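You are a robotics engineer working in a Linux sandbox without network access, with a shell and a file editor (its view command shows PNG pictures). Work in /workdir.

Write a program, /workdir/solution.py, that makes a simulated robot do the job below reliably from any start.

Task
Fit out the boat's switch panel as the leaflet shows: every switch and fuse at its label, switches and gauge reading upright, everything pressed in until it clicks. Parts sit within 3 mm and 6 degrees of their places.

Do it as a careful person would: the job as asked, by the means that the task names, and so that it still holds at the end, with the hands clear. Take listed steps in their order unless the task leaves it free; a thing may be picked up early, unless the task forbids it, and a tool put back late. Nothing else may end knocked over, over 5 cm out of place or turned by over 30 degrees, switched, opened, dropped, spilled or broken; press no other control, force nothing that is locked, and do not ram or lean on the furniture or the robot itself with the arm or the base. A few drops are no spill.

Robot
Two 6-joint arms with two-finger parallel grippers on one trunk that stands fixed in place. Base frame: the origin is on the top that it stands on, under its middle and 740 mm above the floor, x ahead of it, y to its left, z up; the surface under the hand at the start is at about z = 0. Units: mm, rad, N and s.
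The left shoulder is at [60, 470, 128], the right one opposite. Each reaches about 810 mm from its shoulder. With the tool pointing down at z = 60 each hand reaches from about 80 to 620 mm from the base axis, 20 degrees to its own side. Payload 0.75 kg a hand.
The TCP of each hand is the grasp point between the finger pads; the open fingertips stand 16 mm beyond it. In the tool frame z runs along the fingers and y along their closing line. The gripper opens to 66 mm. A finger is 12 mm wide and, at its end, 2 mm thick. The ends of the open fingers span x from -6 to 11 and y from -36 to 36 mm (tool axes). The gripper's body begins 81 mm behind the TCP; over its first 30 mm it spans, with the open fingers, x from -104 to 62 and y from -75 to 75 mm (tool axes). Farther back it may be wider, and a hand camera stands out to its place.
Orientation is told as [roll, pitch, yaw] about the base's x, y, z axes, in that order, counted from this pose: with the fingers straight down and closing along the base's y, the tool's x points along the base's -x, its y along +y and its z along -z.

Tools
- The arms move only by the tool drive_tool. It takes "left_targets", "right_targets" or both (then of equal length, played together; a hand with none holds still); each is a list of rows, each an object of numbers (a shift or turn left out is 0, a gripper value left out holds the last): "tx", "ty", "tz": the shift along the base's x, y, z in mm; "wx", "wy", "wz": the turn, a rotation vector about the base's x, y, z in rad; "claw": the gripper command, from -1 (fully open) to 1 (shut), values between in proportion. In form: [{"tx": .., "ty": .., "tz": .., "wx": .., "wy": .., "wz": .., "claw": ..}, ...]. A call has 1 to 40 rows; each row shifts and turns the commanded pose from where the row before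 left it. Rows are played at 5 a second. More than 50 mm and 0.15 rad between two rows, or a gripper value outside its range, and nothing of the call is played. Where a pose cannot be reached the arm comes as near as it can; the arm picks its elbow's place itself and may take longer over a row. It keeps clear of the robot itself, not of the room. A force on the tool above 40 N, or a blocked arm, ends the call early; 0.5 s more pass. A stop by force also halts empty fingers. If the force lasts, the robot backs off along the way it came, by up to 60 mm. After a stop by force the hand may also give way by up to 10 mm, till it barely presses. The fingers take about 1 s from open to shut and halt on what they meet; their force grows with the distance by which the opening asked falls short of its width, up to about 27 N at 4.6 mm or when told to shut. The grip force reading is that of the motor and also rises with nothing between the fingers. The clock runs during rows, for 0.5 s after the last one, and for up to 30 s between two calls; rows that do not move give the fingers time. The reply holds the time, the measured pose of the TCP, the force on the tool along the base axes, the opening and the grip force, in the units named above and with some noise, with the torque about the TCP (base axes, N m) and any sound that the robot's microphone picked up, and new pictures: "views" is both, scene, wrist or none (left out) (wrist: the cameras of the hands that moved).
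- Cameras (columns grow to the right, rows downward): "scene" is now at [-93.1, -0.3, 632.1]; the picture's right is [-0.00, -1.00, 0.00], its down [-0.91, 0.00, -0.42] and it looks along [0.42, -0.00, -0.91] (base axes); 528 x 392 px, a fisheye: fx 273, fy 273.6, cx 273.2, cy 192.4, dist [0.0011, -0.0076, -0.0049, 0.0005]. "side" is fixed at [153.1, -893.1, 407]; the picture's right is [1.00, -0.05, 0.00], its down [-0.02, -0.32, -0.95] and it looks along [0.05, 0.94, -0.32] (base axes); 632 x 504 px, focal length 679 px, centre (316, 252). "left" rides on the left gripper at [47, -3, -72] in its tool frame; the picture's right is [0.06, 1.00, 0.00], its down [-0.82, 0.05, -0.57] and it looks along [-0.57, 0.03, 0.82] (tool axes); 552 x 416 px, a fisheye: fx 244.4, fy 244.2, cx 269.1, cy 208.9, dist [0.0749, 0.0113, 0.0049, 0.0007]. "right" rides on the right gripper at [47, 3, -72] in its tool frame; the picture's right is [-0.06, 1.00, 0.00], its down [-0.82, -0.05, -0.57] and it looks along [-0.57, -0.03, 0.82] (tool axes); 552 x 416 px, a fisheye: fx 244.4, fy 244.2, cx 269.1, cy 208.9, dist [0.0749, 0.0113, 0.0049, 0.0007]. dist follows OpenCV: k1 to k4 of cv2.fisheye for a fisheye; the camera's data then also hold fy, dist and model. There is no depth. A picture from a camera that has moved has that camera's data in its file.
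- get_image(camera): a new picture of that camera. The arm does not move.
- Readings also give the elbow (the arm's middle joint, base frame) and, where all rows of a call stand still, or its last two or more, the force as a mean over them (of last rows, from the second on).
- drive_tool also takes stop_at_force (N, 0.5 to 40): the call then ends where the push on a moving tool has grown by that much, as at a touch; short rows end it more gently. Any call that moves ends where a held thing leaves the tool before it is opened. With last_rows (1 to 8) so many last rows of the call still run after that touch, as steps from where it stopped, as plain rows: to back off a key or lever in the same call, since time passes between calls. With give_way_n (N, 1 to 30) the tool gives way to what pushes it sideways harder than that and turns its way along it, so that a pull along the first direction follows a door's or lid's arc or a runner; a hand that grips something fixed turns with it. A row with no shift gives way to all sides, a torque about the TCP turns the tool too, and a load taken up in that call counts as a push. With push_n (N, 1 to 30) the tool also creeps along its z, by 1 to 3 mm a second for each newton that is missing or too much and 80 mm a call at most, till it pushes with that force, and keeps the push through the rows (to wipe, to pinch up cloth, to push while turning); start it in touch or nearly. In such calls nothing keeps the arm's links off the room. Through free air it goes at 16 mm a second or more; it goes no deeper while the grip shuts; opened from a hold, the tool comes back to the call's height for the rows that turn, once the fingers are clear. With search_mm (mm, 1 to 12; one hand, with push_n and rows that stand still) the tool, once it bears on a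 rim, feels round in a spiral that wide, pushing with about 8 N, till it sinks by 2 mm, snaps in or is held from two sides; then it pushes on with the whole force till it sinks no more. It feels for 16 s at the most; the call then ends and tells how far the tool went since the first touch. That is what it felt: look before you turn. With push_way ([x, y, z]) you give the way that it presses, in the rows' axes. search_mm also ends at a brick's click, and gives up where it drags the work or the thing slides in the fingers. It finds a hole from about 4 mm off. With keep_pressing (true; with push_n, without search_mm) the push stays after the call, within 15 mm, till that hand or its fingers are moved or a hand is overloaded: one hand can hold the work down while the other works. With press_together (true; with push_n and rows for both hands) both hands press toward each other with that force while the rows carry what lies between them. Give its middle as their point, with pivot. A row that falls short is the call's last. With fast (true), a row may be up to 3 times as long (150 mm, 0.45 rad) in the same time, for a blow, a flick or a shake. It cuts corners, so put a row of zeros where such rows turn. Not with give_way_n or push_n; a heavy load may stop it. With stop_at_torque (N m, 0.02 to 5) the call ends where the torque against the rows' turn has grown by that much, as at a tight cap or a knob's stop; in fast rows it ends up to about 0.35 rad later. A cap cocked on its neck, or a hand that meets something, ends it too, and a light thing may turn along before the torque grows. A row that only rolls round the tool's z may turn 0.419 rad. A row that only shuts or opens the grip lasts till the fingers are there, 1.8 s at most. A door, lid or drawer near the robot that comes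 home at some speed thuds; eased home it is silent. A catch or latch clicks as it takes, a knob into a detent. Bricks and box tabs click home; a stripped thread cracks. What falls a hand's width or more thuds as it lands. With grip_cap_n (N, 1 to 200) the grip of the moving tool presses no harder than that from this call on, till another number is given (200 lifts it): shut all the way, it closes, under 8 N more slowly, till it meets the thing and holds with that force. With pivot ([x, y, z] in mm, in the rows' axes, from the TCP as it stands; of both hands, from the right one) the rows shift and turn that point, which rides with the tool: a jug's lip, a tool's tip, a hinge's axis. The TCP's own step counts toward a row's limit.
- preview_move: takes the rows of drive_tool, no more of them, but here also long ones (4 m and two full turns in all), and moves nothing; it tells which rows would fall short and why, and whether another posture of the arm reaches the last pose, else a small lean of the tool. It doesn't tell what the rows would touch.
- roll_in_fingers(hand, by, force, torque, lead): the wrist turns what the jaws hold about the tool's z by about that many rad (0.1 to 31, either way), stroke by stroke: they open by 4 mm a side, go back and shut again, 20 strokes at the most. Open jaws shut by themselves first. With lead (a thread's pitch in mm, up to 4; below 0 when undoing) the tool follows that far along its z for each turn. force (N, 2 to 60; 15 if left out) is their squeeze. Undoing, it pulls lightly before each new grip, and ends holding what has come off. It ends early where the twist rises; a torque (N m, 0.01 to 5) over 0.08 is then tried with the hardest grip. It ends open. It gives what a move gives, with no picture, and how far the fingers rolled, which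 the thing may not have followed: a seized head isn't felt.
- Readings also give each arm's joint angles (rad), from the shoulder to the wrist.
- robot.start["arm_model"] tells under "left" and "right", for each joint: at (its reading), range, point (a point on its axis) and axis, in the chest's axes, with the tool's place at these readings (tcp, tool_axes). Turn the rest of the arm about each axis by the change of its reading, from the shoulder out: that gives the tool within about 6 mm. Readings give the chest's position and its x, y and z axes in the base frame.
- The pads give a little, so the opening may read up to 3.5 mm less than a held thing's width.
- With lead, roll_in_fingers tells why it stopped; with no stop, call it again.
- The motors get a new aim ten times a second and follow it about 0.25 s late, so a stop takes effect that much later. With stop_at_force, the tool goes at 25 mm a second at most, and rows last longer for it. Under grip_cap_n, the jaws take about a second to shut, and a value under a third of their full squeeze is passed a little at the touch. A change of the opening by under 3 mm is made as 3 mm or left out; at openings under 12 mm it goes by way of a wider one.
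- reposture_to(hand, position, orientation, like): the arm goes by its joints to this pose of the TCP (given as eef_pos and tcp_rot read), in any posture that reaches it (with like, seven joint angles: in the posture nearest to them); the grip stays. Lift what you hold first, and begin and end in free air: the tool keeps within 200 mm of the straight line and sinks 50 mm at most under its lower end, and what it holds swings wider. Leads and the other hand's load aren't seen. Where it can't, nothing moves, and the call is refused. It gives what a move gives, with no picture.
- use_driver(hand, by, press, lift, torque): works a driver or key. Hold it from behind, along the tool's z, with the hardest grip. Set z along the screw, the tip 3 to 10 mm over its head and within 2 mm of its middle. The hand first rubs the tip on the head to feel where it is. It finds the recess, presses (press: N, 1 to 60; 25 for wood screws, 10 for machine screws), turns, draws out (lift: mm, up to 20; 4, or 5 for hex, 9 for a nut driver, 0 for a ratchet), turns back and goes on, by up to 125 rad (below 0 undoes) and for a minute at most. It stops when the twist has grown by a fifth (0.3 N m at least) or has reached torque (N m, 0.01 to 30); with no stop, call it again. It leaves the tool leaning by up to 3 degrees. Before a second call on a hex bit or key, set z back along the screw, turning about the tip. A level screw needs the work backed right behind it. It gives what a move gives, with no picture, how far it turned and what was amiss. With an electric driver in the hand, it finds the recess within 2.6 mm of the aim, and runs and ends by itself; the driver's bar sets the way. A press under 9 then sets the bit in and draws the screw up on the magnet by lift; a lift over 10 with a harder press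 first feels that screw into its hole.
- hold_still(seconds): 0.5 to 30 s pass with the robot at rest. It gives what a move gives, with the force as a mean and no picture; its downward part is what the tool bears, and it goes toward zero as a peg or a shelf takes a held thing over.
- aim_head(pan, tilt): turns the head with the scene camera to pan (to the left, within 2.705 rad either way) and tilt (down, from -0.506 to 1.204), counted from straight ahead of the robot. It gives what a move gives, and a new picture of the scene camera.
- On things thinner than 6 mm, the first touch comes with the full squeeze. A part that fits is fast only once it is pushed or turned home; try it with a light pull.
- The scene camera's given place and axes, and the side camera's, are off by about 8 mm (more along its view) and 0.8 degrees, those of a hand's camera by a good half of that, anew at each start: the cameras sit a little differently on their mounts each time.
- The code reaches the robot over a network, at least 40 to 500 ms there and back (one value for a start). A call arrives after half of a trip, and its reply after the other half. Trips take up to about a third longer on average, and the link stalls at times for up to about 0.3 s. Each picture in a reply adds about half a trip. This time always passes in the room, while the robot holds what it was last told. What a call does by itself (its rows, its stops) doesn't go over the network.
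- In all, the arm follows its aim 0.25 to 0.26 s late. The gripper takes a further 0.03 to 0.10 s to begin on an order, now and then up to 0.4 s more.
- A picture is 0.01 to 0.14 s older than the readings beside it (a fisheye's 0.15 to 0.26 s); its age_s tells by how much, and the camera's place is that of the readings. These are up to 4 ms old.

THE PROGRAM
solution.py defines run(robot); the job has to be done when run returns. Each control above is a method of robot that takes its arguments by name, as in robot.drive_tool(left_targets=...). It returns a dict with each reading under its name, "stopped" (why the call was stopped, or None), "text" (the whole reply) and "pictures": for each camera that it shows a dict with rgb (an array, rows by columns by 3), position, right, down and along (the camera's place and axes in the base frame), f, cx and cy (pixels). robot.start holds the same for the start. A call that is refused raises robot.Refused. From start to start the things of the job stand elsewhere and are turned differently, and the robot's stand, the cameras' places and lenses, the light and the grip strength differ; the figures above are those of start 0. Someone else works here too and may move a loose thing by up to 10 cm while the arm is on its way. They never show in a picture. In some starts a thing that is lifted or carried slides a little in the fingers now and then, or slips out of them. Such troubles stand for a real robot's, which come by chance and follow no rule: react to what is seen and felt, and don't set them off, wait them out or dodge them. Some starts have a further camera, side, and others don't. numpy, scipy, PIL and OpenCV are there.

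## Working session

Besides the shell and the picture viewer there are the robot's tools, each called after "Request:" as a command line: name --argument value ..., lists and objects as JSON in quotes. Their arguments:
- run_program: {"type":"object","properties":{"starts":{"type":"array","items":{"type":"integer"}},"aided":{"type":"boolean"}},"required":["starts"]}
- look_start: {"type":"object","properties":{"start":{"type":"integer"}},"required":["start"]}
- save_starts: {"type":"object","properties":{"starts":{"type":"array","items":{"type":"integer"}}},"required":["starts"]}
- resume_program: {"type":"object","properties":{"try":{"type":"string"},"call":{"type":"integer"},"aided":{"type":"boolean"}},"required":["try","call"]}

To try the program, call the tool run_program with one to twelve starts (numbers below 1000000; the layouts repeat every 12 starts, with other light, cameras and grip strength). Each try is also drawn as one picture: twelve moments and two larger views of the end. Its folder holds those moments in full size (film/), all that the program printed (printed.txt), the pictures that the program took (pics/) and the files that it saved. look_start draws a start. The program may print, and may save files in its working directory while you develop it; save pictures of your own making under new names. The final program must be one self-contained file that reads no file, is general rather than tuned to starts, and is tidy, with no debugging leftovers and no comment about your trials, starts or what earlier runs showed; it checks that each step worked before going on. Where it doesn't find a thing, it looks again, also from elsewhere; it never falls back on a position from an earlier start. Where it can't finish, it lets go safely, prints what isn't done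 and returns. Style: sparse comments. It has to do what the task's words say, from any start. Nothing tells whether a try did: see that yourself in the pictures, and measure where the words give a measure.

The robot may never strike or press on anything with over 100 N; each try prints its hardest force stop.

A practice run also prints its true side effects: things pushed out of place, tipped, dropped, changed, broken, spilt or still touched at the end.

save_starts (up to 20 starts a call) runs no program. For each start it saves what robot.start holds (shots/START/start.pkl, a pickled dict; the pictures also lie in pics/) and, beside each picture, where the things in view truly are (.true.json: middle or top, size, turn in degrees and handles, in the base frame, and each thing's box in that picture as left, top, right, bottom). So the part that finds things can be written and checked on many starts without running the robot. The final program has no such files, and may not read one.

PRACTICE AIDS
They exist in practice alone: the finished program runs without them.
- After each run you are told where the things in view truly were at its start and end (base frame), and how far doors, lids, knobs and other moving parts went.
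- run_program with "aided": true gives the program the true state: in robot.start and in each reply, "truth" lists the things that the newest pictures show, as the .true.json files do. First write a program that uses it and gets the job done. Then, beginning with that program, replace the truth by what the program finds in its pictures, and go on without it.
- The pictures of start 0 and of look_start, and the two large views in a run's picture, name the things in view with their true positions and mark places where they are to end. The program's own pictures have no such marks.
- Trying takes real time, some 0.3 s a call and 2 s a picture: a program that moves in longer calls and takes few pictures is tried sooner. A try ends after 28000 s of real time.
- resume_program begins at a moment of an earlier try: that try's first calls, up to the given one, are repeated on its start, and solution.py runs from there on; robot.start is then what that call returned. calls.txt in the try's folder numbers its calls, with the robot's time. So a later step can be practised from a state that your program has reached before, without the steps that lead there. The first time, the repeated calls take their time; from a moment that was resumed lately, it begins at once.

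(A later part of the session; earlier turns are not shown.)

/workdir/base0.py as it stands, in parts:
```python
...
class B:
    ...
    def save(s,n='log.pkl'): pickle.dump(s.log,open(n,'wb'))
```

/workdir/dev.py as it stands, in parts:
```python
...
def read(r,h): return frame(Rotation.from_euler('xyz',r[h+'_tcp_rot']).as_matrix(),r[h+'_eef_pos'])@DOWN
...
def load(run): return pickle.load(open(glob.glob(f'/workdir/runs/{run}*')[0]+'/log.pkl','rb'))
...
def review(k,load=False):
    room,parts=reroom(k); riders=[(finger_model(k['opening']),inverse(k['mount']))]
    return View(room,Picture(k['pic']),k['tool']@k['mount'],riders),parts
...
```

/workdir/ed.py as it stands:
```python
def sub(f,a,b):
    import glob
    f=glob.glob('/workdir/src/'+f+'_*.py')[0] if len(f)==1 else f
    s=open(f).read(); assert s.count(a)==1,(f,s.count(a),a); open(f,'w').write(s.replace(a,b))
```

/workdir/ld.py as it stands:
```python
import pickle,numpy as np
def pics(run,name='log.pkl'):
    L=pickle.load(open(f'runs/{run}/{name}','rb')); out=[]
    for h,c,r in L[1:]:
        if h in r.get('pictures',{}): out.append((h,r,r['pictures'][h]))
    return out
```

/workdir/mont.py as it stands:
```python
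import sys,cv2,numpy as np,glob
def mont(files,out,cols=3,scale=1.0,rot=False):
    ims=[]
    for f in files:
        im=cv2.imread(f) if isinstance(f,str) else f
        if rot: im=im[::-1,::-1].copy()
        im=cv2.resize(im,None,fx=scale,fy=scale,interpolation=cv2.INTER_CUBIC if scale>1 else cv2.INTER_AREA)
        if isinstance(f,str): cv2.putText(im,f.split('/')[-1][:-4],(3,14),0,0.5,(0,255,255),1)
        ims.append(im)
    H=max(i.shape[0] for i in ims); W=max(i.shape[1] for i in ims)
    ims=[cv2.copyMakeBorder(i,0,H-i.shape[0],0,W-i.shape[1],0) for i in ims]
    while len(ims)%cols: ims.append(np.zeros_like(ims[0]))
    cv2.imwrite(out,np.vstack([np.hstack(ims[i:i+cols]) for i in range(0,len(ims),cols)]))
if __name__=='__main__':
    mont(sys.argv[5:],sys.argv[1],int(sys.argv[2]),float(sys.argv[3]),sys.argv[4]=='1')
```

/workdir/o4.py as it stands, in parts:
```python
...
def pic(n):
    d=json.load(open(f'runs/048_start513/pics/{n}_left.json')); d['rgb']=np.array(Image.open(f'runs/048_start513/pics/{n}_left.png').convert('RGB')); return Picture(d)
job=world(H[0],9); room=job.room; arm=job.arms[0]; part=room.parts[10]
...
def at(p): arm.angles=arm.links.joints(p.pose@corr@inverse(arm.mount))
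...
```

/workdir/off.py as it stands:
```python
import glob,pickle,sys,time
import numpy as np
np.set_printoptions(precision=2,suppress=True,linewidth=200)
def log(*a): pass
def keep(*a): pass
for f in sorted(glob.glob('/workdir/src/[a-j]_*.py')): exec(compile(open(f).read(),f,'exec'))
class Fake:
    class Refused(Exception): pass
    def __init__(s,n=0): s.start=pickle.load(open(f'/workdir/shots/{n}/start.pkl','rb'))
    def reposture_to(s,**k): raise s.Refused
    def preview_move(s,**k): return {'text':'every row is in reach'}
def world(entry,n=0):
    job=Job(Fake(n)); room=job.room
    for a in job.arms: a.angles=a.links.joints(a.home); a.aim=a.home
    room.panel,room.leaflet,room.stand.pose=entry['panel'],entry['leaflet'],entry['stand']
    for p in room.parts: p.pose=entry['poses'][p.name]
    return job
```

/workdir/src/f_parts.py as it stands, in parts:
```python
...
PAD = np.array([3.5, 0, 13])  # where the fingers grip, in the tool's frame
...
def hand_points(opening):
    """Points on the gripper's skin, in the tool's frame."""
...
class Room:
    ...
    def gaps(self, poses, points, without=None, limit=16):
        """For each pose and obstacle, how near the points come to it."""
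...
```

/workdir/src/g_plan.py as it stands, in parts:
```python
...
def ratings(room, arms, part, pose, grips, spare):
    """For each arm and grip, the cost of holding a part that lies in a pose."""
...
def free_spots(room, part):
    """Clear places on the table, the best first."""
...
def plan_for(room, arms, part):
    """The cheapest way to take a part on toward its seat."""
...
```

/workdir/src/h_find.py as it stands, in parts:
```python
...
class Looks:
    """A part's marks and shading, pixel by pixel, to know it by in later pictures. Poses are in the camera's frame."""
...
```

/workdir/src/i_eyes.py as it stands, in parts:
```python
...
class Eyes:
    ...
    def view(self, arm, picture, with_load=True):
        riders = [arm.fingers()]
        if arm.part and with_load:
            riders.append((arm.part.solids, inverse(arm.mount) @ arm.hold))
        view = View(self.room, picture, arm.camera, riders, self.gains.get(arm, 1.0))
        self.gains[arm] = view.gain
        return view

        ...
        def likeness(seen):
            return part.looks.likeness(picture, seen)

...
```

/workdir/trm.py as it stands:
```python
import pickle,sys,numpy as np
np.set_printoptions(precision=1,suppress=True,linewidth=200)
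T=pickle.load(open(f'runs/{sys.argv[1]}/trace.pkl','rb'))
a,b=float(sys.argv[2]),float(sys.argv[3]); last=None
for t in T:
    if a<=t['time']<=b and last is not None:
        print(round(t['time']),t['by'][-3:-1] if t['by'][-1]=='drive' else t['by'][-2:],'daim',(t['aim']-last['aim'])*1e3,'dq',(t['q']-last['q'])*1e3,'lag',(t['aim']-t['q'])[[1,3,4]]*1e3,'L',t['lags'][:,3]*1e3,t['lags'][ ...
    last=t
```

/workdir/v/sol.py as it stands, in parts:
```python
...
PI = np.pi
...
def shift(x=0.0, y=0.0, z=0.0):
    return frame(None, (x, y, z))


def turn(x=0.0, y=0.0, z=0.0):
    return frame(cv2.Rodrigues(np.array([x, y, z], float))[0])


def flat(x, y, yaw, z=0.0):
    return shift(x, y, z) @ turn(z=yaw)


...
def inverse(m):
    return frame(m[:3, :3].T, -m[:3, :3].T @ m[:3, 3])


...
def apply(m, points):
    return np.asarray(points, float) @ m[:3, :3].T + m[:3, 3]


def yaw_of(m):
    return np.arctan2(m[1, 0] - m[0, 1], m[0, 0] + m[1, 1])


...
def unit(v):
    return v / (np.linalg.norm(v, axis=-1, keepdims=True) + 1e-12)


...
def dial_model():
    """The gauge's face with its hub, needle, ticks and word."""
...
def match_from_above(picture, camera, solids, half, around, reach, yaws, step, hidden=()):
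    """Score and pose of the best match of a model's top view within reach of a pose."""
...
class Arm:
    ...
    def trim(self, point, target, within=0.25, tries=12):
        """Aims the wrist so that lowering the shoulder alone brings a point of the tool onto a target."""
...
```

View /workdir/v/a.png

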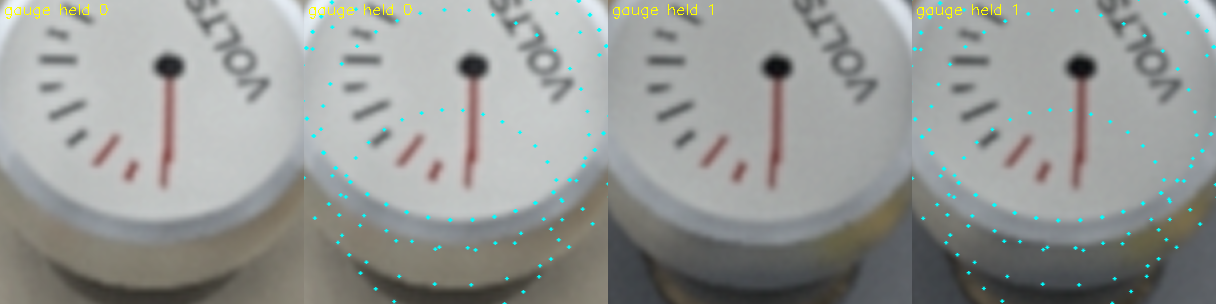

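```bash
cd /workdir && export OMP_NUM_THREADS=1 && cat > o5.py <<'E'
from dev import *
import re,os
def log(*a): pass
def keep(*a): pass
rows=[]
for d in sorted(glob.glob('runs/0[2-5]*')):
    if not os.path.exists(d+'/log.pkl') or int(d[5:8])<26: continue
    try: K=pickle.load(open(d+'/log.pkl','rb'))
    except Exception: continue
    H=[k for k in K if k['tag']=='held' and k['part']=='gauge']
    txt=open(d+'/out.txt').read().split('== gauge')
    if len(H)<2 or len(txt)!=2: continue
    txt=txt[1].split('==')[0]
    deep=re.findall(r'deep \[([^\]]*)\]',txt); q=re.findall(r'hold \S+.*? q (\S+)',txt); nh=txt.count('hover')
    out=[]
    for k in H[:2]:
        v,parts=review(k); p=parts['gauge']; X=k['tool']@k['hold']; top=X@shift(z=34)
        args=v.picture,v.camera,dial_model(),(11.6,11.6)
        s,seen=match_from_above(*args,top,2.0,np.radians([0]),0.1)
        off=(inverse(top)@seen)[:3,3]
        out.append((s,off[:2],(k['hold'][:3,:3]@off)[:2]))
    print(d[5:],len(H),nh,q[:4],*['s %.2f part %s tool %s |'%o for o in out],'deep',deep and np.array(deep[0].split(),float)[:2])
E
python3 o5.py
```

```text
026_start0 2 1 [] s 0.81 part [ 0.  -0.2] tool [0.1  0.17] | s 0.78 part [ 0.  -0.2] tool [0.1  0.17] | deep [-0.4  0.1]
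026_start13 2 1 [] s 0.82 part [-0.1 -0.2] tool [-0.05  0.22] | s 0.81 part [ 0.  -0.2] tool [0.05 0.19] | deep [0.7 0.5]
027_start14 2 1 [] s 0.82 part [-0.2 -0.2] tool [-0.2  0.2] | s 0.82 part [-0.1 -0.2] tool [-0.1  0.2] | deep [-0.2  0.6]
027_start15 6 4 [] s 0.83 part [ 0.3 -0.2] tool [-0.24 -0.27] | s 0.81 part [ 0.1 -0.2] tool [-0.05 -0.22] | deep [ 1.5 -1. ]
027_start16 2 1 [] s 0.76 part [-0.2 -0.1] tool [-0.17  0.15] | s 0.77 part [-0.  -0.2] tool [0.06 0.19] | deep [ 0.4 -0.2]
027_start17 2 1 [] s 0.83 part [ 0.  -0.2] tool [-0.   0.2] | s 0.82 part [ 0.  -0.2] tool [-0.   0.2] | deep [0.6 0.5]
027_start18 4 2 [] s 0.84 part [-0.  -0.2] tool [-0.1  -0.17] | s 0.83 part [ 0.  -0.2] tool [-0.1  -0.17] | deep [ 0.3 -0.4]
027_start19 2 1 [] s 0.82 part [-0.1 -0.2] tool [-0.19  0.12] | s 0.84 part [-0.  -0.2] tool [-0.1   0.17] | deep [0.7 0.3]
027_start20 2 1 [] s 0.83 part [-0.  -0.2] tool [-0.05  0.19] | s 0.82 part [ 0.  -0.2] tool [-0.05  0.19] | deep [0.4 0.7]
027_start21 2 1 [] s 0.82 part [ 0.  -0.2] tool [-0.   0.2] | s 0.78 part [ 0.  -0.2] tool [-0.   0.2] | deep [0.  0.1]
027_start22 2 1 [] s 0.83 part [ 0.  -0.2] tool [0.1  0.17] | s 0.82 part [ 0.  -0.2] tool [0.1  0.17] | deep [-0.2  0.1]
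027_start23 2 1 [] s 0.82 part [-0.1 -0.2] tool [-0.04  0.22] | s 0.80 part [-0.  -0.2] tool [0.05 0.19] | deep [-0.2  0.3]
028_start15 2 1 [] s 0.81 part [ 0.  -0.2] tool [ 0.14 -0.14] | s 0.83 part [ 0.  -0.2] tool [ 0.14 -0.14] | deep [0.4 0.2]
028_start16 2 1 [] s 0.82 part [ 0.  -0.2] tool [-0.05  0.19] | s 0.80 part [ 0.  -0.2] tool [-0.05  0.19] | deep [ 0.3 -0.2]
028_start25 2 1 [] s 0.81 part [-0.1 -0.1] tool [-0.07  0.12] | s 0.81 part [ 0.  -0.2] tool [0.05 0.19] | deep [-0.4  0.2]
028_start26 2 1 [] s 0.82 part [-0.  -0.2] tool [-0.1   0.17] | s 0.83 part [ 0.  -0.2] tool [-0.1   0.17] | deep [ 0.5 -0.1]
029_start14 2 1 ['0.76', '0.75'] s 0.83 part [ 0.2 -0.1] tool [-0.12 -0.19] | s 0.84 part [ 0.  -0.2] tool [ 0.1  -0.17] | deep [-0.1  0.5]
029_start19 2 1 ['0.95', '0.76'] s 0.83 part [ 0.  -0.2] tool [-0.1   0.17] | s 0.84 part [-0.  -0.2] tool [-0.1   0.17] | deep [0.5 0.4]
029_start22 2 1 ['1.00', '0.91'] s 0.83 part [ 0.  -0.2] tool [0.1  0.17] | s 0.82 part [ 0.  -0.2] tool [0.1  0.17] | deep [0.4 0.5]
030_start14 2 1 ['0.62', '0.88'] s 0.82 part [0.4 0.1] tool [-0.36 -0.21] | s 0.82 part [ 0.2 -0.1] tool [-0.07 -0.21] | deep [ 1.  -0.1]
030_start16 2 1 ['0.89', '0.74'] s 0.76 part [ 0.1 -0.2] tool [ 0.01 -0.22] | s 0.79 part [ 0.  -0.2] tool [ 0.11 -0.17] | deep [-0.4 -0.1]
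030_start19 2 1 ['0.91', '0.76'] s 0.83 part [ 0.  -0.2] tool [-0.14  0.15] | s 0.84 part [ 0.  -0.2] tool [-0.14  0.15] | deep [ 0.9 -0.3]
030_start26 2 1 ['0.91', '0.81'] s 0.82 part [-0.  -0.2] tool [-0.1   0.17] | s 0.83 part [ 0.  -0.2] tool [-0.1   0.17] | deep [0.1 0.6]
031_start100 2 1 ['0.92', '0.91'] s 0.83 part [ 0.  -0.2] tool [0.05 0.19] | s 0.78 part [ 0.  -0.2] tool [0.05 0.19] | deep [-0.5  0.1]
031_start101 2 1 ['0.95', '0.91'] s 0.83 part [ 0.  -0.2] tool [0.  0.2] | s 0.82 part [ 0.  -0.2] tool [0.  0.2] | deep [0.6 0.4]
031_start102 2 1 ['0.90', '0.91'] s 0.80 part [ 0.  -0.2] tool [0.1  0.17] | s 0.81 part [ 0.  -0.2] tool [0.1  0.17] | deep [0.9 0.1]
031_start103 2 1 ['0.91', '0.69'] s 0.77 part [-0.  -0.3] tool [-0.21  0.21] | s 0.82 part [ 0.  -0.2] tool [-0.14  0.14] | deep [ 0.1 -0.5]
031_start104 2 1 ['0.75', '0.83'] s 0.80 part [ 0.  -0.2] tool [-0.14  0.14] | s 0.82 part [ 0.  -0.2] tool [-0.14  0.14] | deep [0.5 0.1]
031_start105 2 1 ['0.55', '0.42', '0.38'] s 0.80 part [ 0.  -0.2] tool [-0.1  -0.17] | s 0.81 part [ 0.  -0.1] tool [-0.05 -0.09] | deep [-0.5 -0.4]
031_start106 2 1 ['0.91', '0.93'] s 0.83 part [ 0.  -0.2] tool [0.05 0.19] | s 0.83 part [ 0.  -0.2] tool [0.05 0.19] | deep [0.6 0.2]
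031_start107 2 1 ['0.94', '0.90'] s 0.80 part [-0.1 -0.2] tool [-0.04  0.22] | s 0.82 part [-0.  -0.2] tool [0.05 0.19] | deep [0.4 0.4]
031_start108 2 1 ['0.94', '0.89'] s 0.82 part [ 0.  -0.2] tool [0.1  0.17] | s 0.80 part [-0.  -0.2] tool [0.1  0.17] | deep [-0.3 -0.4]
031_start109 2 1 ['0.86', '0.93'] s 0.80 part [-0.2 -0.1] tool [-0.17  0.15] | s 0.78 part [ 0.  -0.2] tool [0.05 0.19] | deep [0.4 0.1]
031_start111 2 1 ['0.88', '0.93'] s 0.84 part [-0.  -0.2] tool [-0.   0.2] | s 0.82 part [ 0.  -0.2] tool [-0.   0.2] | deep [0.1 0.2]
032_start100 2 1 ['0.91', '0.91'] s 0.82 part [-0.2 -0.2] tool [-0.14  0.24] | s 0.81 part [ 0.  -0.2] tool [0.05 0.19] | deep [-0.4  0.6]
032_start101 2 1 ['0.96', '0.92'] s 0.82 part [ 0.  -0.2] tool [0.  0.2] | s 0.82 part [ 0.  -0.2] tool [0.  0.2] | deep [ 0.5 -0. ]
032_start112 2 1 ['0.76', '0.76'] s 0.79 part [-0.  -0.1] tool [ 0.05 -0.09] | s 0.82 part [ 0.  -0.2] tool [ 0.11 -0.17] | deep [-0.1  0.5]
032_start116 2 1 ['0.82', '0.72'] s 0.84 part [ 0.  -0.2] tool [ 0.05 -0.19] | s 0.82 part [-0.  -0.2] tool [ 0.05 -0.19] | deep [-0.2  0.3]
032_start117 2 1 ['0.94', '0.89'] s 0.82 part [ 0.  -0.2] tool [0.05 0.19] | s 0.81 part [ 0.  -0.2] tool [0.05 0.19] | deep [ 0.1 -0.1]
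032_start123 2 1 ['0.96', '0.91'] s 0.81 part [ 0.  -0.2] tool [0.1  0.17] | s 0.80 part [ 0.  -0.2] tool [0.1  0.17] | deep [-0.2  0. ]
033_start0 3 1 ['0.92', '0.91', '0.91'] s 0.81 part [ 0.  -0.2] tool [0.1  0.17] | s 0.80 part [ 0.  -0.2] tool [0.14 0.14] | deep [ 0.1 -0.2]
033_start5 3 1 ['0.73', '0.95', '0.96'] s 0.84 part [ 0.  -0.2] tool [-0.2  0. ] | s 0.84 part [ 0.  -0.2] tool [-0.   0.2] | deep [ 0.5 -0.1]
040_start213 2 1 ['0.55', '0.45', '0.62'] s 0.81 part [-0.1 -0.1] tool [ 0.04 -0.14] | s 0.81 part [-0.1 -0.1] tool [ 0.04 -0.14] | deep [0.4 0.1]
040_start318 2 1 ['0.95', '0.91'] s 0.81 part [ 0.  -0.2] tool [0.1  0.17] | s 0.83 part [ 0.  -0.2] tool [0.1  0.17] | deep [-0.3  0.4]
040_start328 2 1 ['0.94', '0.93'] s 0.78 part [ 0.  -0.2] tool [0.1  0.17] | s 0.81 part [ 0.  -0.2] tool [0.1  0.17] | deep [0.4 0.1]
040_start332 2 1 ['0.87', '0.84'] s 0.78 part [-0.  -0.1] tool [ 0.07 -0.07] | s 0.80 part [ 0.  -0.1] tool [ 0.07 -0.07] | deep [-0.  -0.4]
044_start419 8 2 ['0.79', '0.27', '0.63', '0.68'] s 0.10 part [-2.   0.4] tool [-0.09  2.04] | s 0.03 part [ 0.2 -1.5] tool [-1.07 -0.59] | deep [-0.1  0.2]
045_start3 3 1 ['0.94', '0.92', '0.88'] s 0.79 part [ 0.  -0.2] tool [0.1  0.17] | s 0.79 part [-0.1 -0.2] tool [0.02 0.22] | deep [ 0.  -0.3]
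045_start6 3 1 ['0.93', '0.93', '0.88'] s 0.79 part [-0.  -0.2] tool [ 0.14 -0.14] | s 0.79 part [ 0.  -0.2] tool [ 0.14 -0.14] | deep [ 0.6 -0.4]
045_start8 3 1 ['0.71', '0.70', '0.80'] s 0.81 part [-0.  -0.2] tool [-0.14  0.14] | s 0.80 part [ 0.  -0.2] tool [-0.14  0.14] | deep [0.4 0.5]
050_start513 2 1 ['0.47', '0.56', '0.28', '0.85'] s 0.83 part [ 0.  -0.1] tool [-0.05 -0.09] | s 0.82 part [ 0.  -0.1] tool [-0.05 -0.09] | deep [1.2 0.1]
```

```bash
cd /workdir && export OMP_NUM_THREADS=1 && cat >> o4.py <<'E'
print('---- likeness search')
p0=pic(553); at(p0); h0=H[0]['hold']@shift(0.59,-0.34,0); part.looks=Looks(job.eyes.view(arm,p0,False),part,inverse(arm.mount)@h0)
from scipy.optimize import minimize
for n in (558,589,617,648,672,694,705):
    p=pic(n); at(p); job.eyes.view(arm,p,False)
    f=lambda v:-part.looks.likeness(p,inverse(arm.mount)@shift(*PAD)@shift(v[0],0,v[1])@turn(y=np.radians(v[2]))@shift(*-PAD)@h0)
    G=sorted((f(v),v) for v in itertools.product(np.arange(-6,6.1,1),range(-6,9,2),range(-60,61,10)))
    r=sorted((minimize(f,g[1],method='Nelder-Mead',options=dict(initial_simplex=np.array(g[1])+np.array([[0,0,0],[.5,0,0],[0,1,0],[0,0,5]]))) for g in G[:4]),key=lambda r:r.fun)
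    print(n,[(round(-x.fun,2),x.x.round(1).tolist()) for x in r])
E
python3 o4.py | tail -8; python3 - <<'E'
from PIL import Image,ImageDraw
ids=[648,672,694,705]
im=Image.new('RGB',(2*780,2*600))
for i,n in enumerate(ids):
    p=Image.open(f'/workdir/runs/048_start513/pics/{n}_left.png').crop((120,40,432,280)).resize((780,600),Image.BICUBIC).rotate(180); ImageDraw.Draw(p).text((5,5),str(n),fill='yellow'); im.paste(p,(i%2*780,i//2*600))
im.save('/workdir/v/a.png')
E
```

```text
---- likeness search
558 [(np.float64(0.91), [0.0, 0.0, -0.0]), (np.float64(0.91), [0.0, 0.0, -0.0]), (np.float64(0.91), [0.0, 0.0, 0.0]), (np.float64(0.91), [0.0, -0.0, 0.0])]
589 [(np.float64(0.59), [0.4, -2.1, -32.4]), (np.float64(0.59), [0.4, -2.0, -32.1]), (np.float64(0.57), [2.7, -3.0, -7.8]), (np.float64(0.57), [2.7, -3.0, -7.7])]
617 [(np.float64(0.63), [2.0, -5.0, -43.1]), (np.float64(0.63), [2.1, -5.2, -43.1]), (np.float64(0.61), [1.8, -4.0, -33.5]), (np.float64(0.61), [1.8, -3.9, -33.5])]
648 [(np.float64(0.58), [2.6, 0.5, -9.9]), (np.float64(0.58), [2.7, 0.3, -9.9]), (np.float64(0.58), [2.9, -0.1, -10.0]), (np.float64(0.54), [0.3, 0.5, -43.1])]
672 [(np.float64(0.54), [0.9, 0.3, -46.8]), (np.float64(0.54), [0.9, 0.5, -46.5]), (np.float64(0.54), [1.1, 0.1, -46.6]), (np.float64(0.53), [2.6, 1.6, -9.9])]
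694 [(np.float64(0.54), [1.0, 0.5, -47.5]), (np.float64(0.54), [1.0, 0.5, -47.5]), (np.float64(0.54), [1.0, 0.5, -47.8]), (np.float64(0.54), [0.9, 0.6, -47.6])]
705 [(np.float64(0.54), [1.1, 0.5, -48.1]), (np.float64(0.54), [1.1, 0.4, -48.2]), (np.float64(0.54), [1.1, 0.4, -48.2]), (np.float64(0.54), [1.0, 0.6, -48.0])]
```

View /workdir/v/a.png

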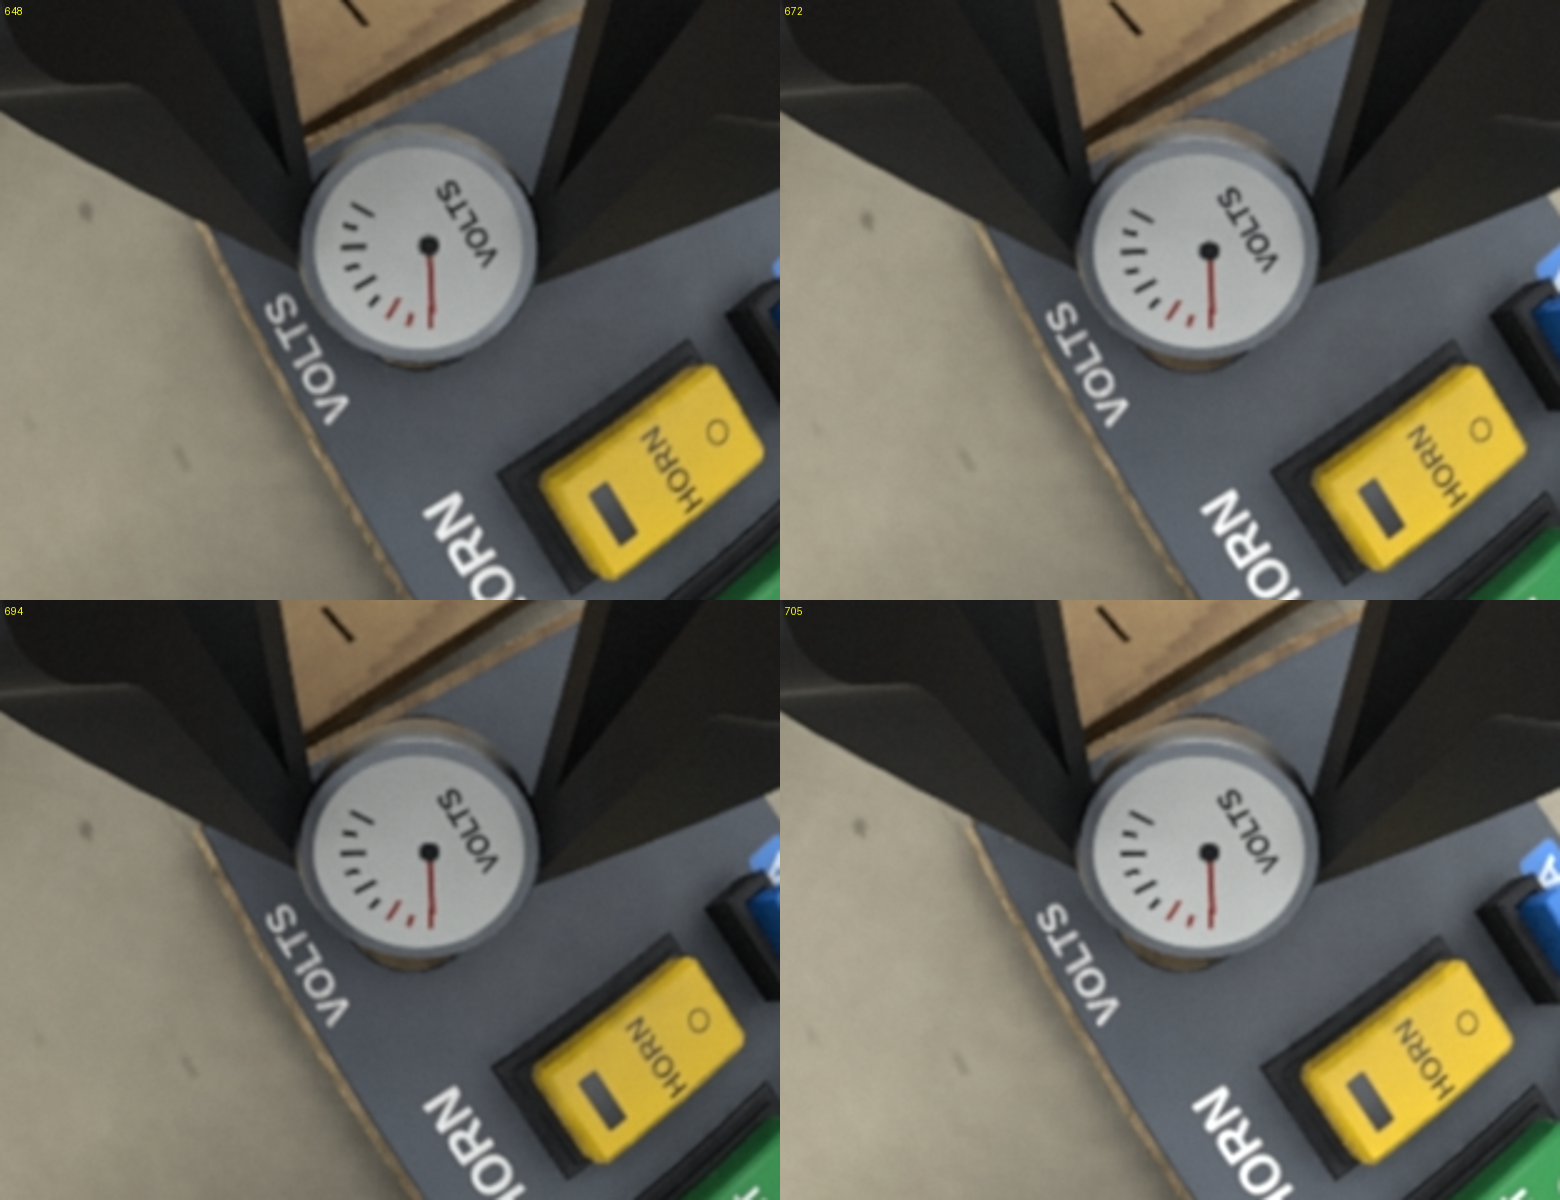

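```bash
cd /workdir && python3 trm.py 050_start513 972 1008 | cut -c1-230
```

```text
974 ['go', 'follow'] daim [  0.  -90.4 -72.8  -0.  146.7  -0.1] dq [  1.  -81.7 -70.    1.  144.1   4.3] lag [-15.    1.3  -2.9] L [0. 0.] [-8.2 -4.7]
979 ['travel', 'follow'] daim [ -548.2   314.4  -442.3   101.7    97.5 -1045.3] dq [ -549.    303.9  -441.     97.6    98.2 -1046. ] lag [-4.5  5.4 -3.6] L [0. 0.] [-7.4 -3.9]
981 ['go', 'follow'] daim [ -0.2  10.   30.7   1.2 -28.   -2.7] dq [ -0.7   7.8  16.4   0.2 -27.   -2.2] lag [-2.3  6.3 -4.5] L [0. 0.] [-7.4 -3.9]
982 ['aim', 'relax'] daim [ 0.2 -9.  -7.6 -6.3 -1.1  6.8] dq [ 0.1  0.1 -0.1 -0.3 -0.9  0.2] lag [-11.4   0.3  -4.7] L [0. 0.] [-7.4 -3.9]
985 ['go', 'follow'] daim [  4.1   7.1  16.   -0.5 -18.2  -3.8] dq [  0.1  -0.3   7.   -0.1 -17.2  -0.5] lag [-4.  -0.  -5.7] L [0. 0.] [-7.4 -3.9]
987 ['settle', 'step'] daim [ 0.  -7.3 -9.1  0.   1.1  3.5] dq [ 2.2  0.1  0.2 -1.7 -2.3  5.3] lag [-11.4   1.7  -2.4] L [0. 0.] [-6.4 -2.9]
989 ['settle', 'step'] daim [-1.   0.1  0.2 -1.7  3.5  5.3] dq [ 0.3 -0.   0.1 -0.7 -0.6  2.3] lag [-11.3   0.7   1.7] L [0. 0.] [-6.4 -2.9]
990 ['settle', 'step'] daim [ 0.3 -0.   0.1 -0.7  1.8  2.3] dq [-0.5 -0.1  0.6  0.4  6.7 -0.8] lag [-11.2  -0.4  -3.2] L [0. 0.] [-4.6 -1.1]
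992 ['trim', 'step'] daim [-0.5 -0.1  0.6  4.8 -8.4 -0.8] dq [-0.   0.4 -0.9 -1.3 -1.   3.5] lag [-11.8   5.8 -10.5] L [0. 0.] [-5.2 -1.7]
993 ['trim', 'step'] daim [-0.   0.4 -0.9  3.5  0.   3.5] dq [ 0.  -1.   0.7  6.8 -2.7 -1.5] lag [-10.3   2.6  -7.8] L [3.5 3.5] [-6.4 -2.9]
995 ['trim', 'step'] daim [ 0.  -1.   0.7  0.6 -1.1 -1.5] dq [ 0.4 -0.3  0.2  3.2 -0.  -1.2] lag [-11.   -0.1  -8.9] L [3.2 3.2] [-6.7 -3.2]
997 ['trim', 'step'] daim [ 0.4 -0.3  0.2 -1.6 -0.7 -1.2] dq [ 0.2 -0.6 -0.1  2.4 -1.3  1.4] lag [-10.8  -4.1  -8.2] L [3.2 3.2] [-7.  -3.5]
998 ['trim', 'step'] daim [ 0.2 -0.6 -0.1 -2.3  2.7  1.4] dq [ 0.7 -0.1 -0.4 -7.7  1.8  3.4] lag [-11.3   1.2  -7.2] L [1.1 1.1] [-7.2 -3.7]
1000 ['trim', 'step'] daim [ 0.7 -0.1 -0.4 -0.1 -2.4  3.4] dq [-0.2  0.4 -1.  -1.3  2.7  0. ] lag [-11.7   2.4 -12.2] L [1.1 1.1] [-7.2 -3.7]
1001 ['trim', 'step'] daim [-0.2  0.4 -1.  -1.3  0.6  0. ] dq [ 0.4 -0.7  0.7 -1.4 -4.6  0.1] lag [-10.6   2.6  -7.1] L [1.1 1.1] [-7.9 -4.4]
1003 ['enter', 'dip'] daim [ 0.4 41.8  0.7 -1.4  1.   0.1] dq [ 0.4 28.4  3.7  1.7 -6.5 -0.2] lag [ 2.8 -0.6  0.4] L [1.1 1.1] [-7.8 -4.3]
1005 ['push', 'bear'] daim [-14.6  -6.7  33.1 -38.1 -18.6 -18.1] dq [  8.2  -0.5  19.8 -12.  -27.8 -20.2] lag [ -3.4 -26.7   9.6] L [1.1 1.1] [-7.8 -4.3]
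1008 ['run', 'follow'] daim [ 66.9  59.6 -35.9 -54.4   6.7  97.4] dq [ 44.5  58.9 -35.  -81.3  28.2 105.6] lag [ -2.7   0.2 -11.9] L [1.1 1.1] [-7.8 -4.3]
```

```bash
cd /workdir && export OMP_NUM_THREADS=1 && cat > o6.py <<'E'
import pickle,glob,os,re,numpy as np,collections
S=collections.defaultdict(lambda:[0,0])
bad=[]
for d in sorted(glob.glob('runs/0[2-5]*')):
    if not os.path.exists(d+'/trace.pkl') or not 28<=int(d[5:8]): continue
    T=pickle.load(open(d+'/trace.pkl','rb'))
    # trims before each dip from enter
    counts=[];n=0
    for t in T:
        by=t['by']
        if 'trim' in by and 'aim' in by: n+=1
        elif 'dip' in by and 'enter' in by: counts.append(n); n=0
    txt=open(d+'/out.txt').read(); part=None; ev=[]
    for l in txt.split('\n'):
        if l.startswith('=='): part=l[3:]
        elif l.strip().startswith('hover'): ev.append([part,None,l])
        elif l.strip().startswith('sits') and ev and ev[-1][1] is None: ev[-1][1]=True
    if len(ev)!=len(counts): print('skip',d,len(ev),len(counts)); continue
    for i,((p,ok,l),c) in enumerate(zip(ev,counts)):
        first=i==0 or ev[i-1][0]!=p
        kind=p.split()[-1]
        if first:
            S[kind,c>=12][0]+=1; S[kind,c>=12][1]+=not ok
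            if not ok: bad.append((d[5:],p,c))
for k in sorted(S): print(k,S[k])
print(bad)
E
python3 o6.py
```

```text
('cap', False) [30, 1]
('cap', True) [9, 1]
('fuse', False) [132, 5]
('fuse', True) [45, 5]
('gauge', False) [27, 0]
('gauge', True) [12, 0]
('outlet', False) [30, 0]
('outlet', True) [7, 0]
('switch', False) [127, 0]
('switch', True) [57, 2]
[('028_start16', 'yellow fuse', 12), ('028_start26', 'yellow fuse', 12), ('030_start19', 'orange fuse', 12), ('030_start26', 'orange fuse', 9), ('031_start101', 'orange fuse', 12), ('031_start101', 'dust cap', 12), ('031_start105', 'green switch', 12), ('031_start109', 'orange fuse', 0), ('031_start111', 'purple fuse', 10), ('033_start0', 'dust cap', 7), ('045_start8', 'white switch', 12), ('046_start2', 'red fuse', 3), ('046_start2', 'blue fuse', 3), ('047_start10', 'red fuse', 12)]
```

```bash
cd /workdir && export OMP_NUM_THREADS=1 && cp -r src src_048 && cat > pc.py <<'E'
# planner completeness on random fallen poses
exec(open('off.py').read().replace('/workdir/src/','/workdir/'+(sys.argv[3] if (sys:=__import__('sys')) and len(sys.argv)>3 else 'src')+'/'))
import os,collections
seed,N=int(sys.argv[1]),int(sys.argv[2]); rng=np.random.default_rng(seed)
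runs={}
for d in sorted(glob.glob('runs/03[12]*'))+sorted(glob.glob('runs/027*')):
    if os.path.exists(d+'/log.pkl'): runs.setdefault(int(d.split('start')[1])%12,d)
E={}
for l,d in runs.items():
    for k in pickle.load(open(d+'/log.pkl','rb')):
        if k['tag']=='pre': k.pop('pic'); E.setdefault((l,k['part']),k)
keys=[k for k in E if ('fuse' in k[1])==(os.environ.get('FUSE')=='1')]
C=collections.Counter(); bad=[]; t0=time.time()
for n in range(N):
    l,name=keys[rng.integers(len(keys))]; job=world(E[l,name],l); room=job.room
    k=[p.name for p in room.parts].index(name); part=room.parts[k]
    for p in room.parts[:k]: p.seated=True
    a,b=part.pose[:2,3].copy(),apply(room.panel,part.seat[:3,3])[:2]
    while True:
        xy=a+(b-a)*rng.random()+rng.normal(0,45,2)
        rest=part.rests[rng.choice(4,p=[0,0.55,0.3,0.15]) if len(part.rests)==4 else rng.choice(3,p=[0.05,0.8,0.15])]
        floor=room.floor(np.r_[xy,0],part)
        if floor==np.inf or floor!=room.floor(np.r_[xy,0],part,14): continue
        pose=flat(*xy,rng.uniform(0,2*PI),floor)@rest@turn(z=rng.uniform(0,2*PI) if part.round else PI*rng.integers(2))
        if room.gaps([pose],np.vstack([part.corners,part.centre]),part).min()>-0.3: break
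    part.pose=pose; steps=0
    while steps<6:
        pl=plan_for(room,job.arms,part); steps+=1
        if pl is None or pl.to_seat: break
        part.pose=pl.goal
    res='none' if pl is None else 'loop' if not pl.to_seat else 'ok%d'%steps
    C[name.split()[-1],res]+=1
    if res[:2]!='ok':
        gap=room.gaps([pose],part.corners,part,60)[0,1:].min()
        print(n,l,name,res,steps,apply(pose,part.centre).round(),'tilt',round(np.degrees(np.arccos(pose[2,2]))),'gap %.0f'%gap,'->',round(np.degrees(np.arccos(part.pose[2,2]))),flush=True); bad.append((l,name,E[l,name],pose))
print(sorted(C.items()),'fail',len(bad),'of',N,round(time.time()-t0),'s')
pickle.dump(bad,open(f'bad{seed}.pkl','wb'))
E
(timeout 550 python3 pc.py 1 60 src_048 > o1.txt 2>&1 &) ; timeout 550 python3 pc.py 2 60 src_048 > o2.txt 2>&1; sleep 20; cat o1.txt o2.txt
```

```text
1 10 white switch none 1 [190. 143.  12.] tilt 85 gap 2 -> 85
3 6 gauge none 1 [ 50. 141.  17.] tilt 81 gap 3 -> 81
6 11 dust cap none 1 [ 291. -262.   26.] tilt 124 gap -0 -> 124
10 1 blue switch none 1 [219.  -0.  66.] tilt 180 gap -0 -> 180
17 3 white switch none 1 [ 86. 115.  21.] tilt 79 gap 2 -> 79
23 4 green switch none 1 [183.  60.  66.] tilt 180 gap -0 -> 180
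24 11 dust cap none 1 [ 231. -256.   25.] tilt 180 gap 0 -> 180
25 4 blue switch none 1 [283. 143.  18.] tilt 180 gap 8 -> 180
28 3 dust cap none 1 [ 193. -279.   11.] tilt 180 gap 51 -> 180
37 3 dust cap none 1 [ 169. -133.   60.] tilt 124 gap -0 -> 124
39 10 gauge none 1 [ 174. -214.   31.] tilt 81 gap 0 -> 81
43 5 dust cap none 1 [ 184. -260.   11.] tilt 180 gap 19 -> 180
49 3 white switch none 1 [112.  53.  60.] tilt 85 gap -0 -> 85
56 8 dust cap none 1 [ 124. -133.   60.] tilt 124 gap -0 -> 124
59 8 blue switch none 1 [ -6. 150.  21.] tilt 79 gap 60 -> 79
[(('cap', 'none'), 6), (('cap', 'ok2'), 5), (('cap', 'ok3'), 1), (('gauge', 'none'), 2), (('gauge', 'ok2'), 6), (('outlet', 'ok2'), 1), (('switch', 'none'), 7), (('switch', 'ok2'), 27), (('switch', 'ok3'), 5)] fail 15 of 60 97 s
1 2 dust cap none 1 [ 444. -310.   12.] tilt 124 gap 60 -> 124
2 6 blue switch none 1 [ 123. -248.   18.] tilt 180 gap 60 -> 180
4 7 dust cap none 1 [ 165. -265.   25.] tilt 180 gap 0 -> 180
13 4 green switch none 1 [271.  -3.  60.] tilt 85 gap -0 -> 85
14 5 green switch none 1 [115. 206.  21.] tilt 79 gap 17 -> 79
22 9 yellow switch none 1 [  64. -244.   12.] tilt 85 gap 60 -> 85
27 9 dust cap none 1 [190. 182.  26.] tilt 124 gap 0 -> 124
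29 2 green switch none 1 [314. -19.  69.] tilt 79 gap -0 -> 79
36 11 red switch none 1 [ 38. 157.  18.] tilt 180 gap 60 -> 180
43 0 green switch none 1 [293. 177.  18.] tilt 180 gap 9 -> 180
49 3 outlet none 1 [ 69. -93.  17.] tilt 83 gap 18 -> 83
53 0 yellow switch none 1 [312.  32.  18.] tilt 180 gap 11 -> 180
56 11 dust cap none 1 [ 293. -312.   11.] tilt 180 gap 25 -> 180
57 9 blue switch none 1 [140. -40.  60.] tilt 85 gap -0 -> 85
[(('cap', 'none'), 4), (('cap', 'ok2'), 3), (('cap', 'ok3'), 1), (('gauge', 'ok1'), 1), (('gauge', 'ok2'), 6), (('gauge', 'ok3'), 4), (('outlet', 'none'), 1), (('outlet', 'ok2'), 3), (('outlet', 'ok3'), 2), (('switch', 'none'), 9), (('switch', 'ok2'), 15), (('switch', 'ok3'), 11)] fail 14 of 60 102 s
```

```bash
cd /workdir && export OMP_NUM_THREADS=1 && cat ed.py && cat > patches/p51.py <<'E'
from ed import sub
sub('g','''def free_spots(room, part):
    """Clear places on the table, the best first."""
''','''def free_spots(room, part, side):
    """Clear places on the table for the arm on one side, the best first."""
''')
sub('g','''    side = np.sign(apply(room.panel, part.seat[:3, 3])[1] + 1e-9)
''','')
sub('g','''    standing = [] if isinstance(part, Fuse) else [part.rests[:1]]
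    spins = [turn(z=k * PI / 6) for k in range(12 if part.round and part.pose[2, 2] < -0.9 else 1)]
    lying = [] if part.upright else [[rest @ spin for rest in part.rests if abs(rest[2, 2]) < 0.9 for spin in spins]]
    for rests, (x, y) in itertools.product(standing + lying, free_spots(room, part)):
        yield [flat(x, y, yaw_of(room.panel) + k * PI / 6) @ rest for k in range(12) for rest in rests], False
''','''    standing = [] if isinstance(part, Fuse) else part.rests[:1]
    lying = [rest @ turn(z=k * PI / 6) for rest in part.rests for k in range(0, 12, 1 if part.round else 6)
             if abs(rest[2, 2]) < 0.9 and not part.upright]
    if part.pose[2, 2] > -0.9:  # it keeps the same side up
        lying = [rest for rest in lying if unit(rest[2, :2]) @ unit(part.pose[2, :2]) > 0.95]
    own = np.sign(apply(room.panel, part.seat[:3, 3])[1] + 1e-9)
    for side, rests in itertools.product((own,) if part.upright else (own, -own), filter(None, (standing, lying))):
        for x, y in free_spots(room, part, side):
            yield [flat(x, y, yaw_of(room.panel) + k * PI / 6) @ rest for k in range(12) for rest in rests], False
''')
sub('g','''    return 2 * ratings(room, arms, part, goal, grips, 14).min()
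''','''    cost = 2 * ratings(room, arms, part, goal, grips, 14).min()
    return min(cost, 20) if goal[2, 2] > part.pose[2, 2] + 0.3 else cost
''')
sub('e','def trim(self, point, target, within=0.25, tries=12):','def trim(self, point, target, within=0.25, tries=30):')
sub('e','wrong = off > within * (1 + attempt / tries)','wrong = off > within * (1 + attempt / 12)')
sub('j','''        """Sets a held part down where the table is free."""
        part = arm.part
        for (x, y), yaw in itertools.product(free_spots(self.room, part), np.arange(0, 2 * PI, PI / 4)):
            goal = flat(x, y, yaw_of(arm.pose @ arm.hold) + yaw) @ part.rests[0]
            tool = goal @ inverse(arm.hold)
''','''        """Sets a held part down where the table is free, as nearly upright as the hand can manage."""
        part, spots = arm.part, free_spots(self.room, arm.part, arm.side)
        skin = np.vstack([apply(arm.hold, part.corners), hand_points(arm.opening)[:14] + (0, 0, 2)])
        for easing, (x, y), yaw in itertools.product((0, 0.4, 0.7, 1), spots, np.arange(0, 2 * PI, PI / 4)):
            goal = flat(x, y, yaw_of(arm.pose @ arm.hold) + yaw) @ part.rests[0]
            tool = goal @ inverse(arm.hold)
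            upward = unit(np.cross(tool[:3, 2], (0, 0, -1))) * np.arccos(np.clip(-tool[2, 2], -1, 1))
            tool = shift(x, y) @ turn(*easing * upward) @ shift(-x, -y) @ tool
            tool = shift(z=-apply(tool, skin)[:, 2].min()) @ tool
''')
E
PYTHONPATH=. python3 patches/p51.py; (timeout 550 python3 pc.py 1 60 > o1.txt 2>&1 &) ; timeout 550 python3 pc.py 2 60 > o2.txt 2>&1; sleep 30; cat o1.txt o2.txt
```

```text
def sub(f,a,b):
    import glob
    f=glob.glob('/workdir/src/'+f+'_*.py')[0] if len(f)==1 else f
    s=open(f).read(); assert s.count(a)==1,(f,s.count(a),a); open(f,'w').write(s.replace(a,b))
1 10 white switch none 1 [190. 143.  12.] tilt 85 gap 2 -> 85
[(('cap', 'ok2'), 5), (('cap', 'ok3'), 4), (('cap', 'ok4'), 3), (('gauge', 'ok2'), 6), (('gauge', 'ok3'), 2), (('outlet', 'ok2'), 1), (('switch', 'none'), 1), (('switch', 'ok2'), 27), (('switch', 'ok3'), 10), (('switch', 'ok4'), 1)] fail 1 of 60 80 s
53 0 yellow switch none 1 [312.  32.  18.] tilt 180 gap 11 -> 180
56 11 dust cap none 2 [ 293. -312.   11.] tilt 180 gap 25 -> 124
57 9 blue switch none 1 [140. -40.  60.] tilt 85 gap -0 -> 85
[(('cap', 'none'), 1), (('cap', 'ok2'), 3), (('cap', 'ok3'), 3), (('cap', 'ok4'), 1), (('gauge', 'ok1'), 1), (('gauge', 'ok2'), 6), (('gauge', 'ok3'), 4), (('outlet', 'ok2'), 3), (('outlet', 'ok3'), 3), (('switch', 'none'), 2), (('switch', 'ok2'), 15), (('switch', 'ok3'), 18)] fail 3 of 60 96 s
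```

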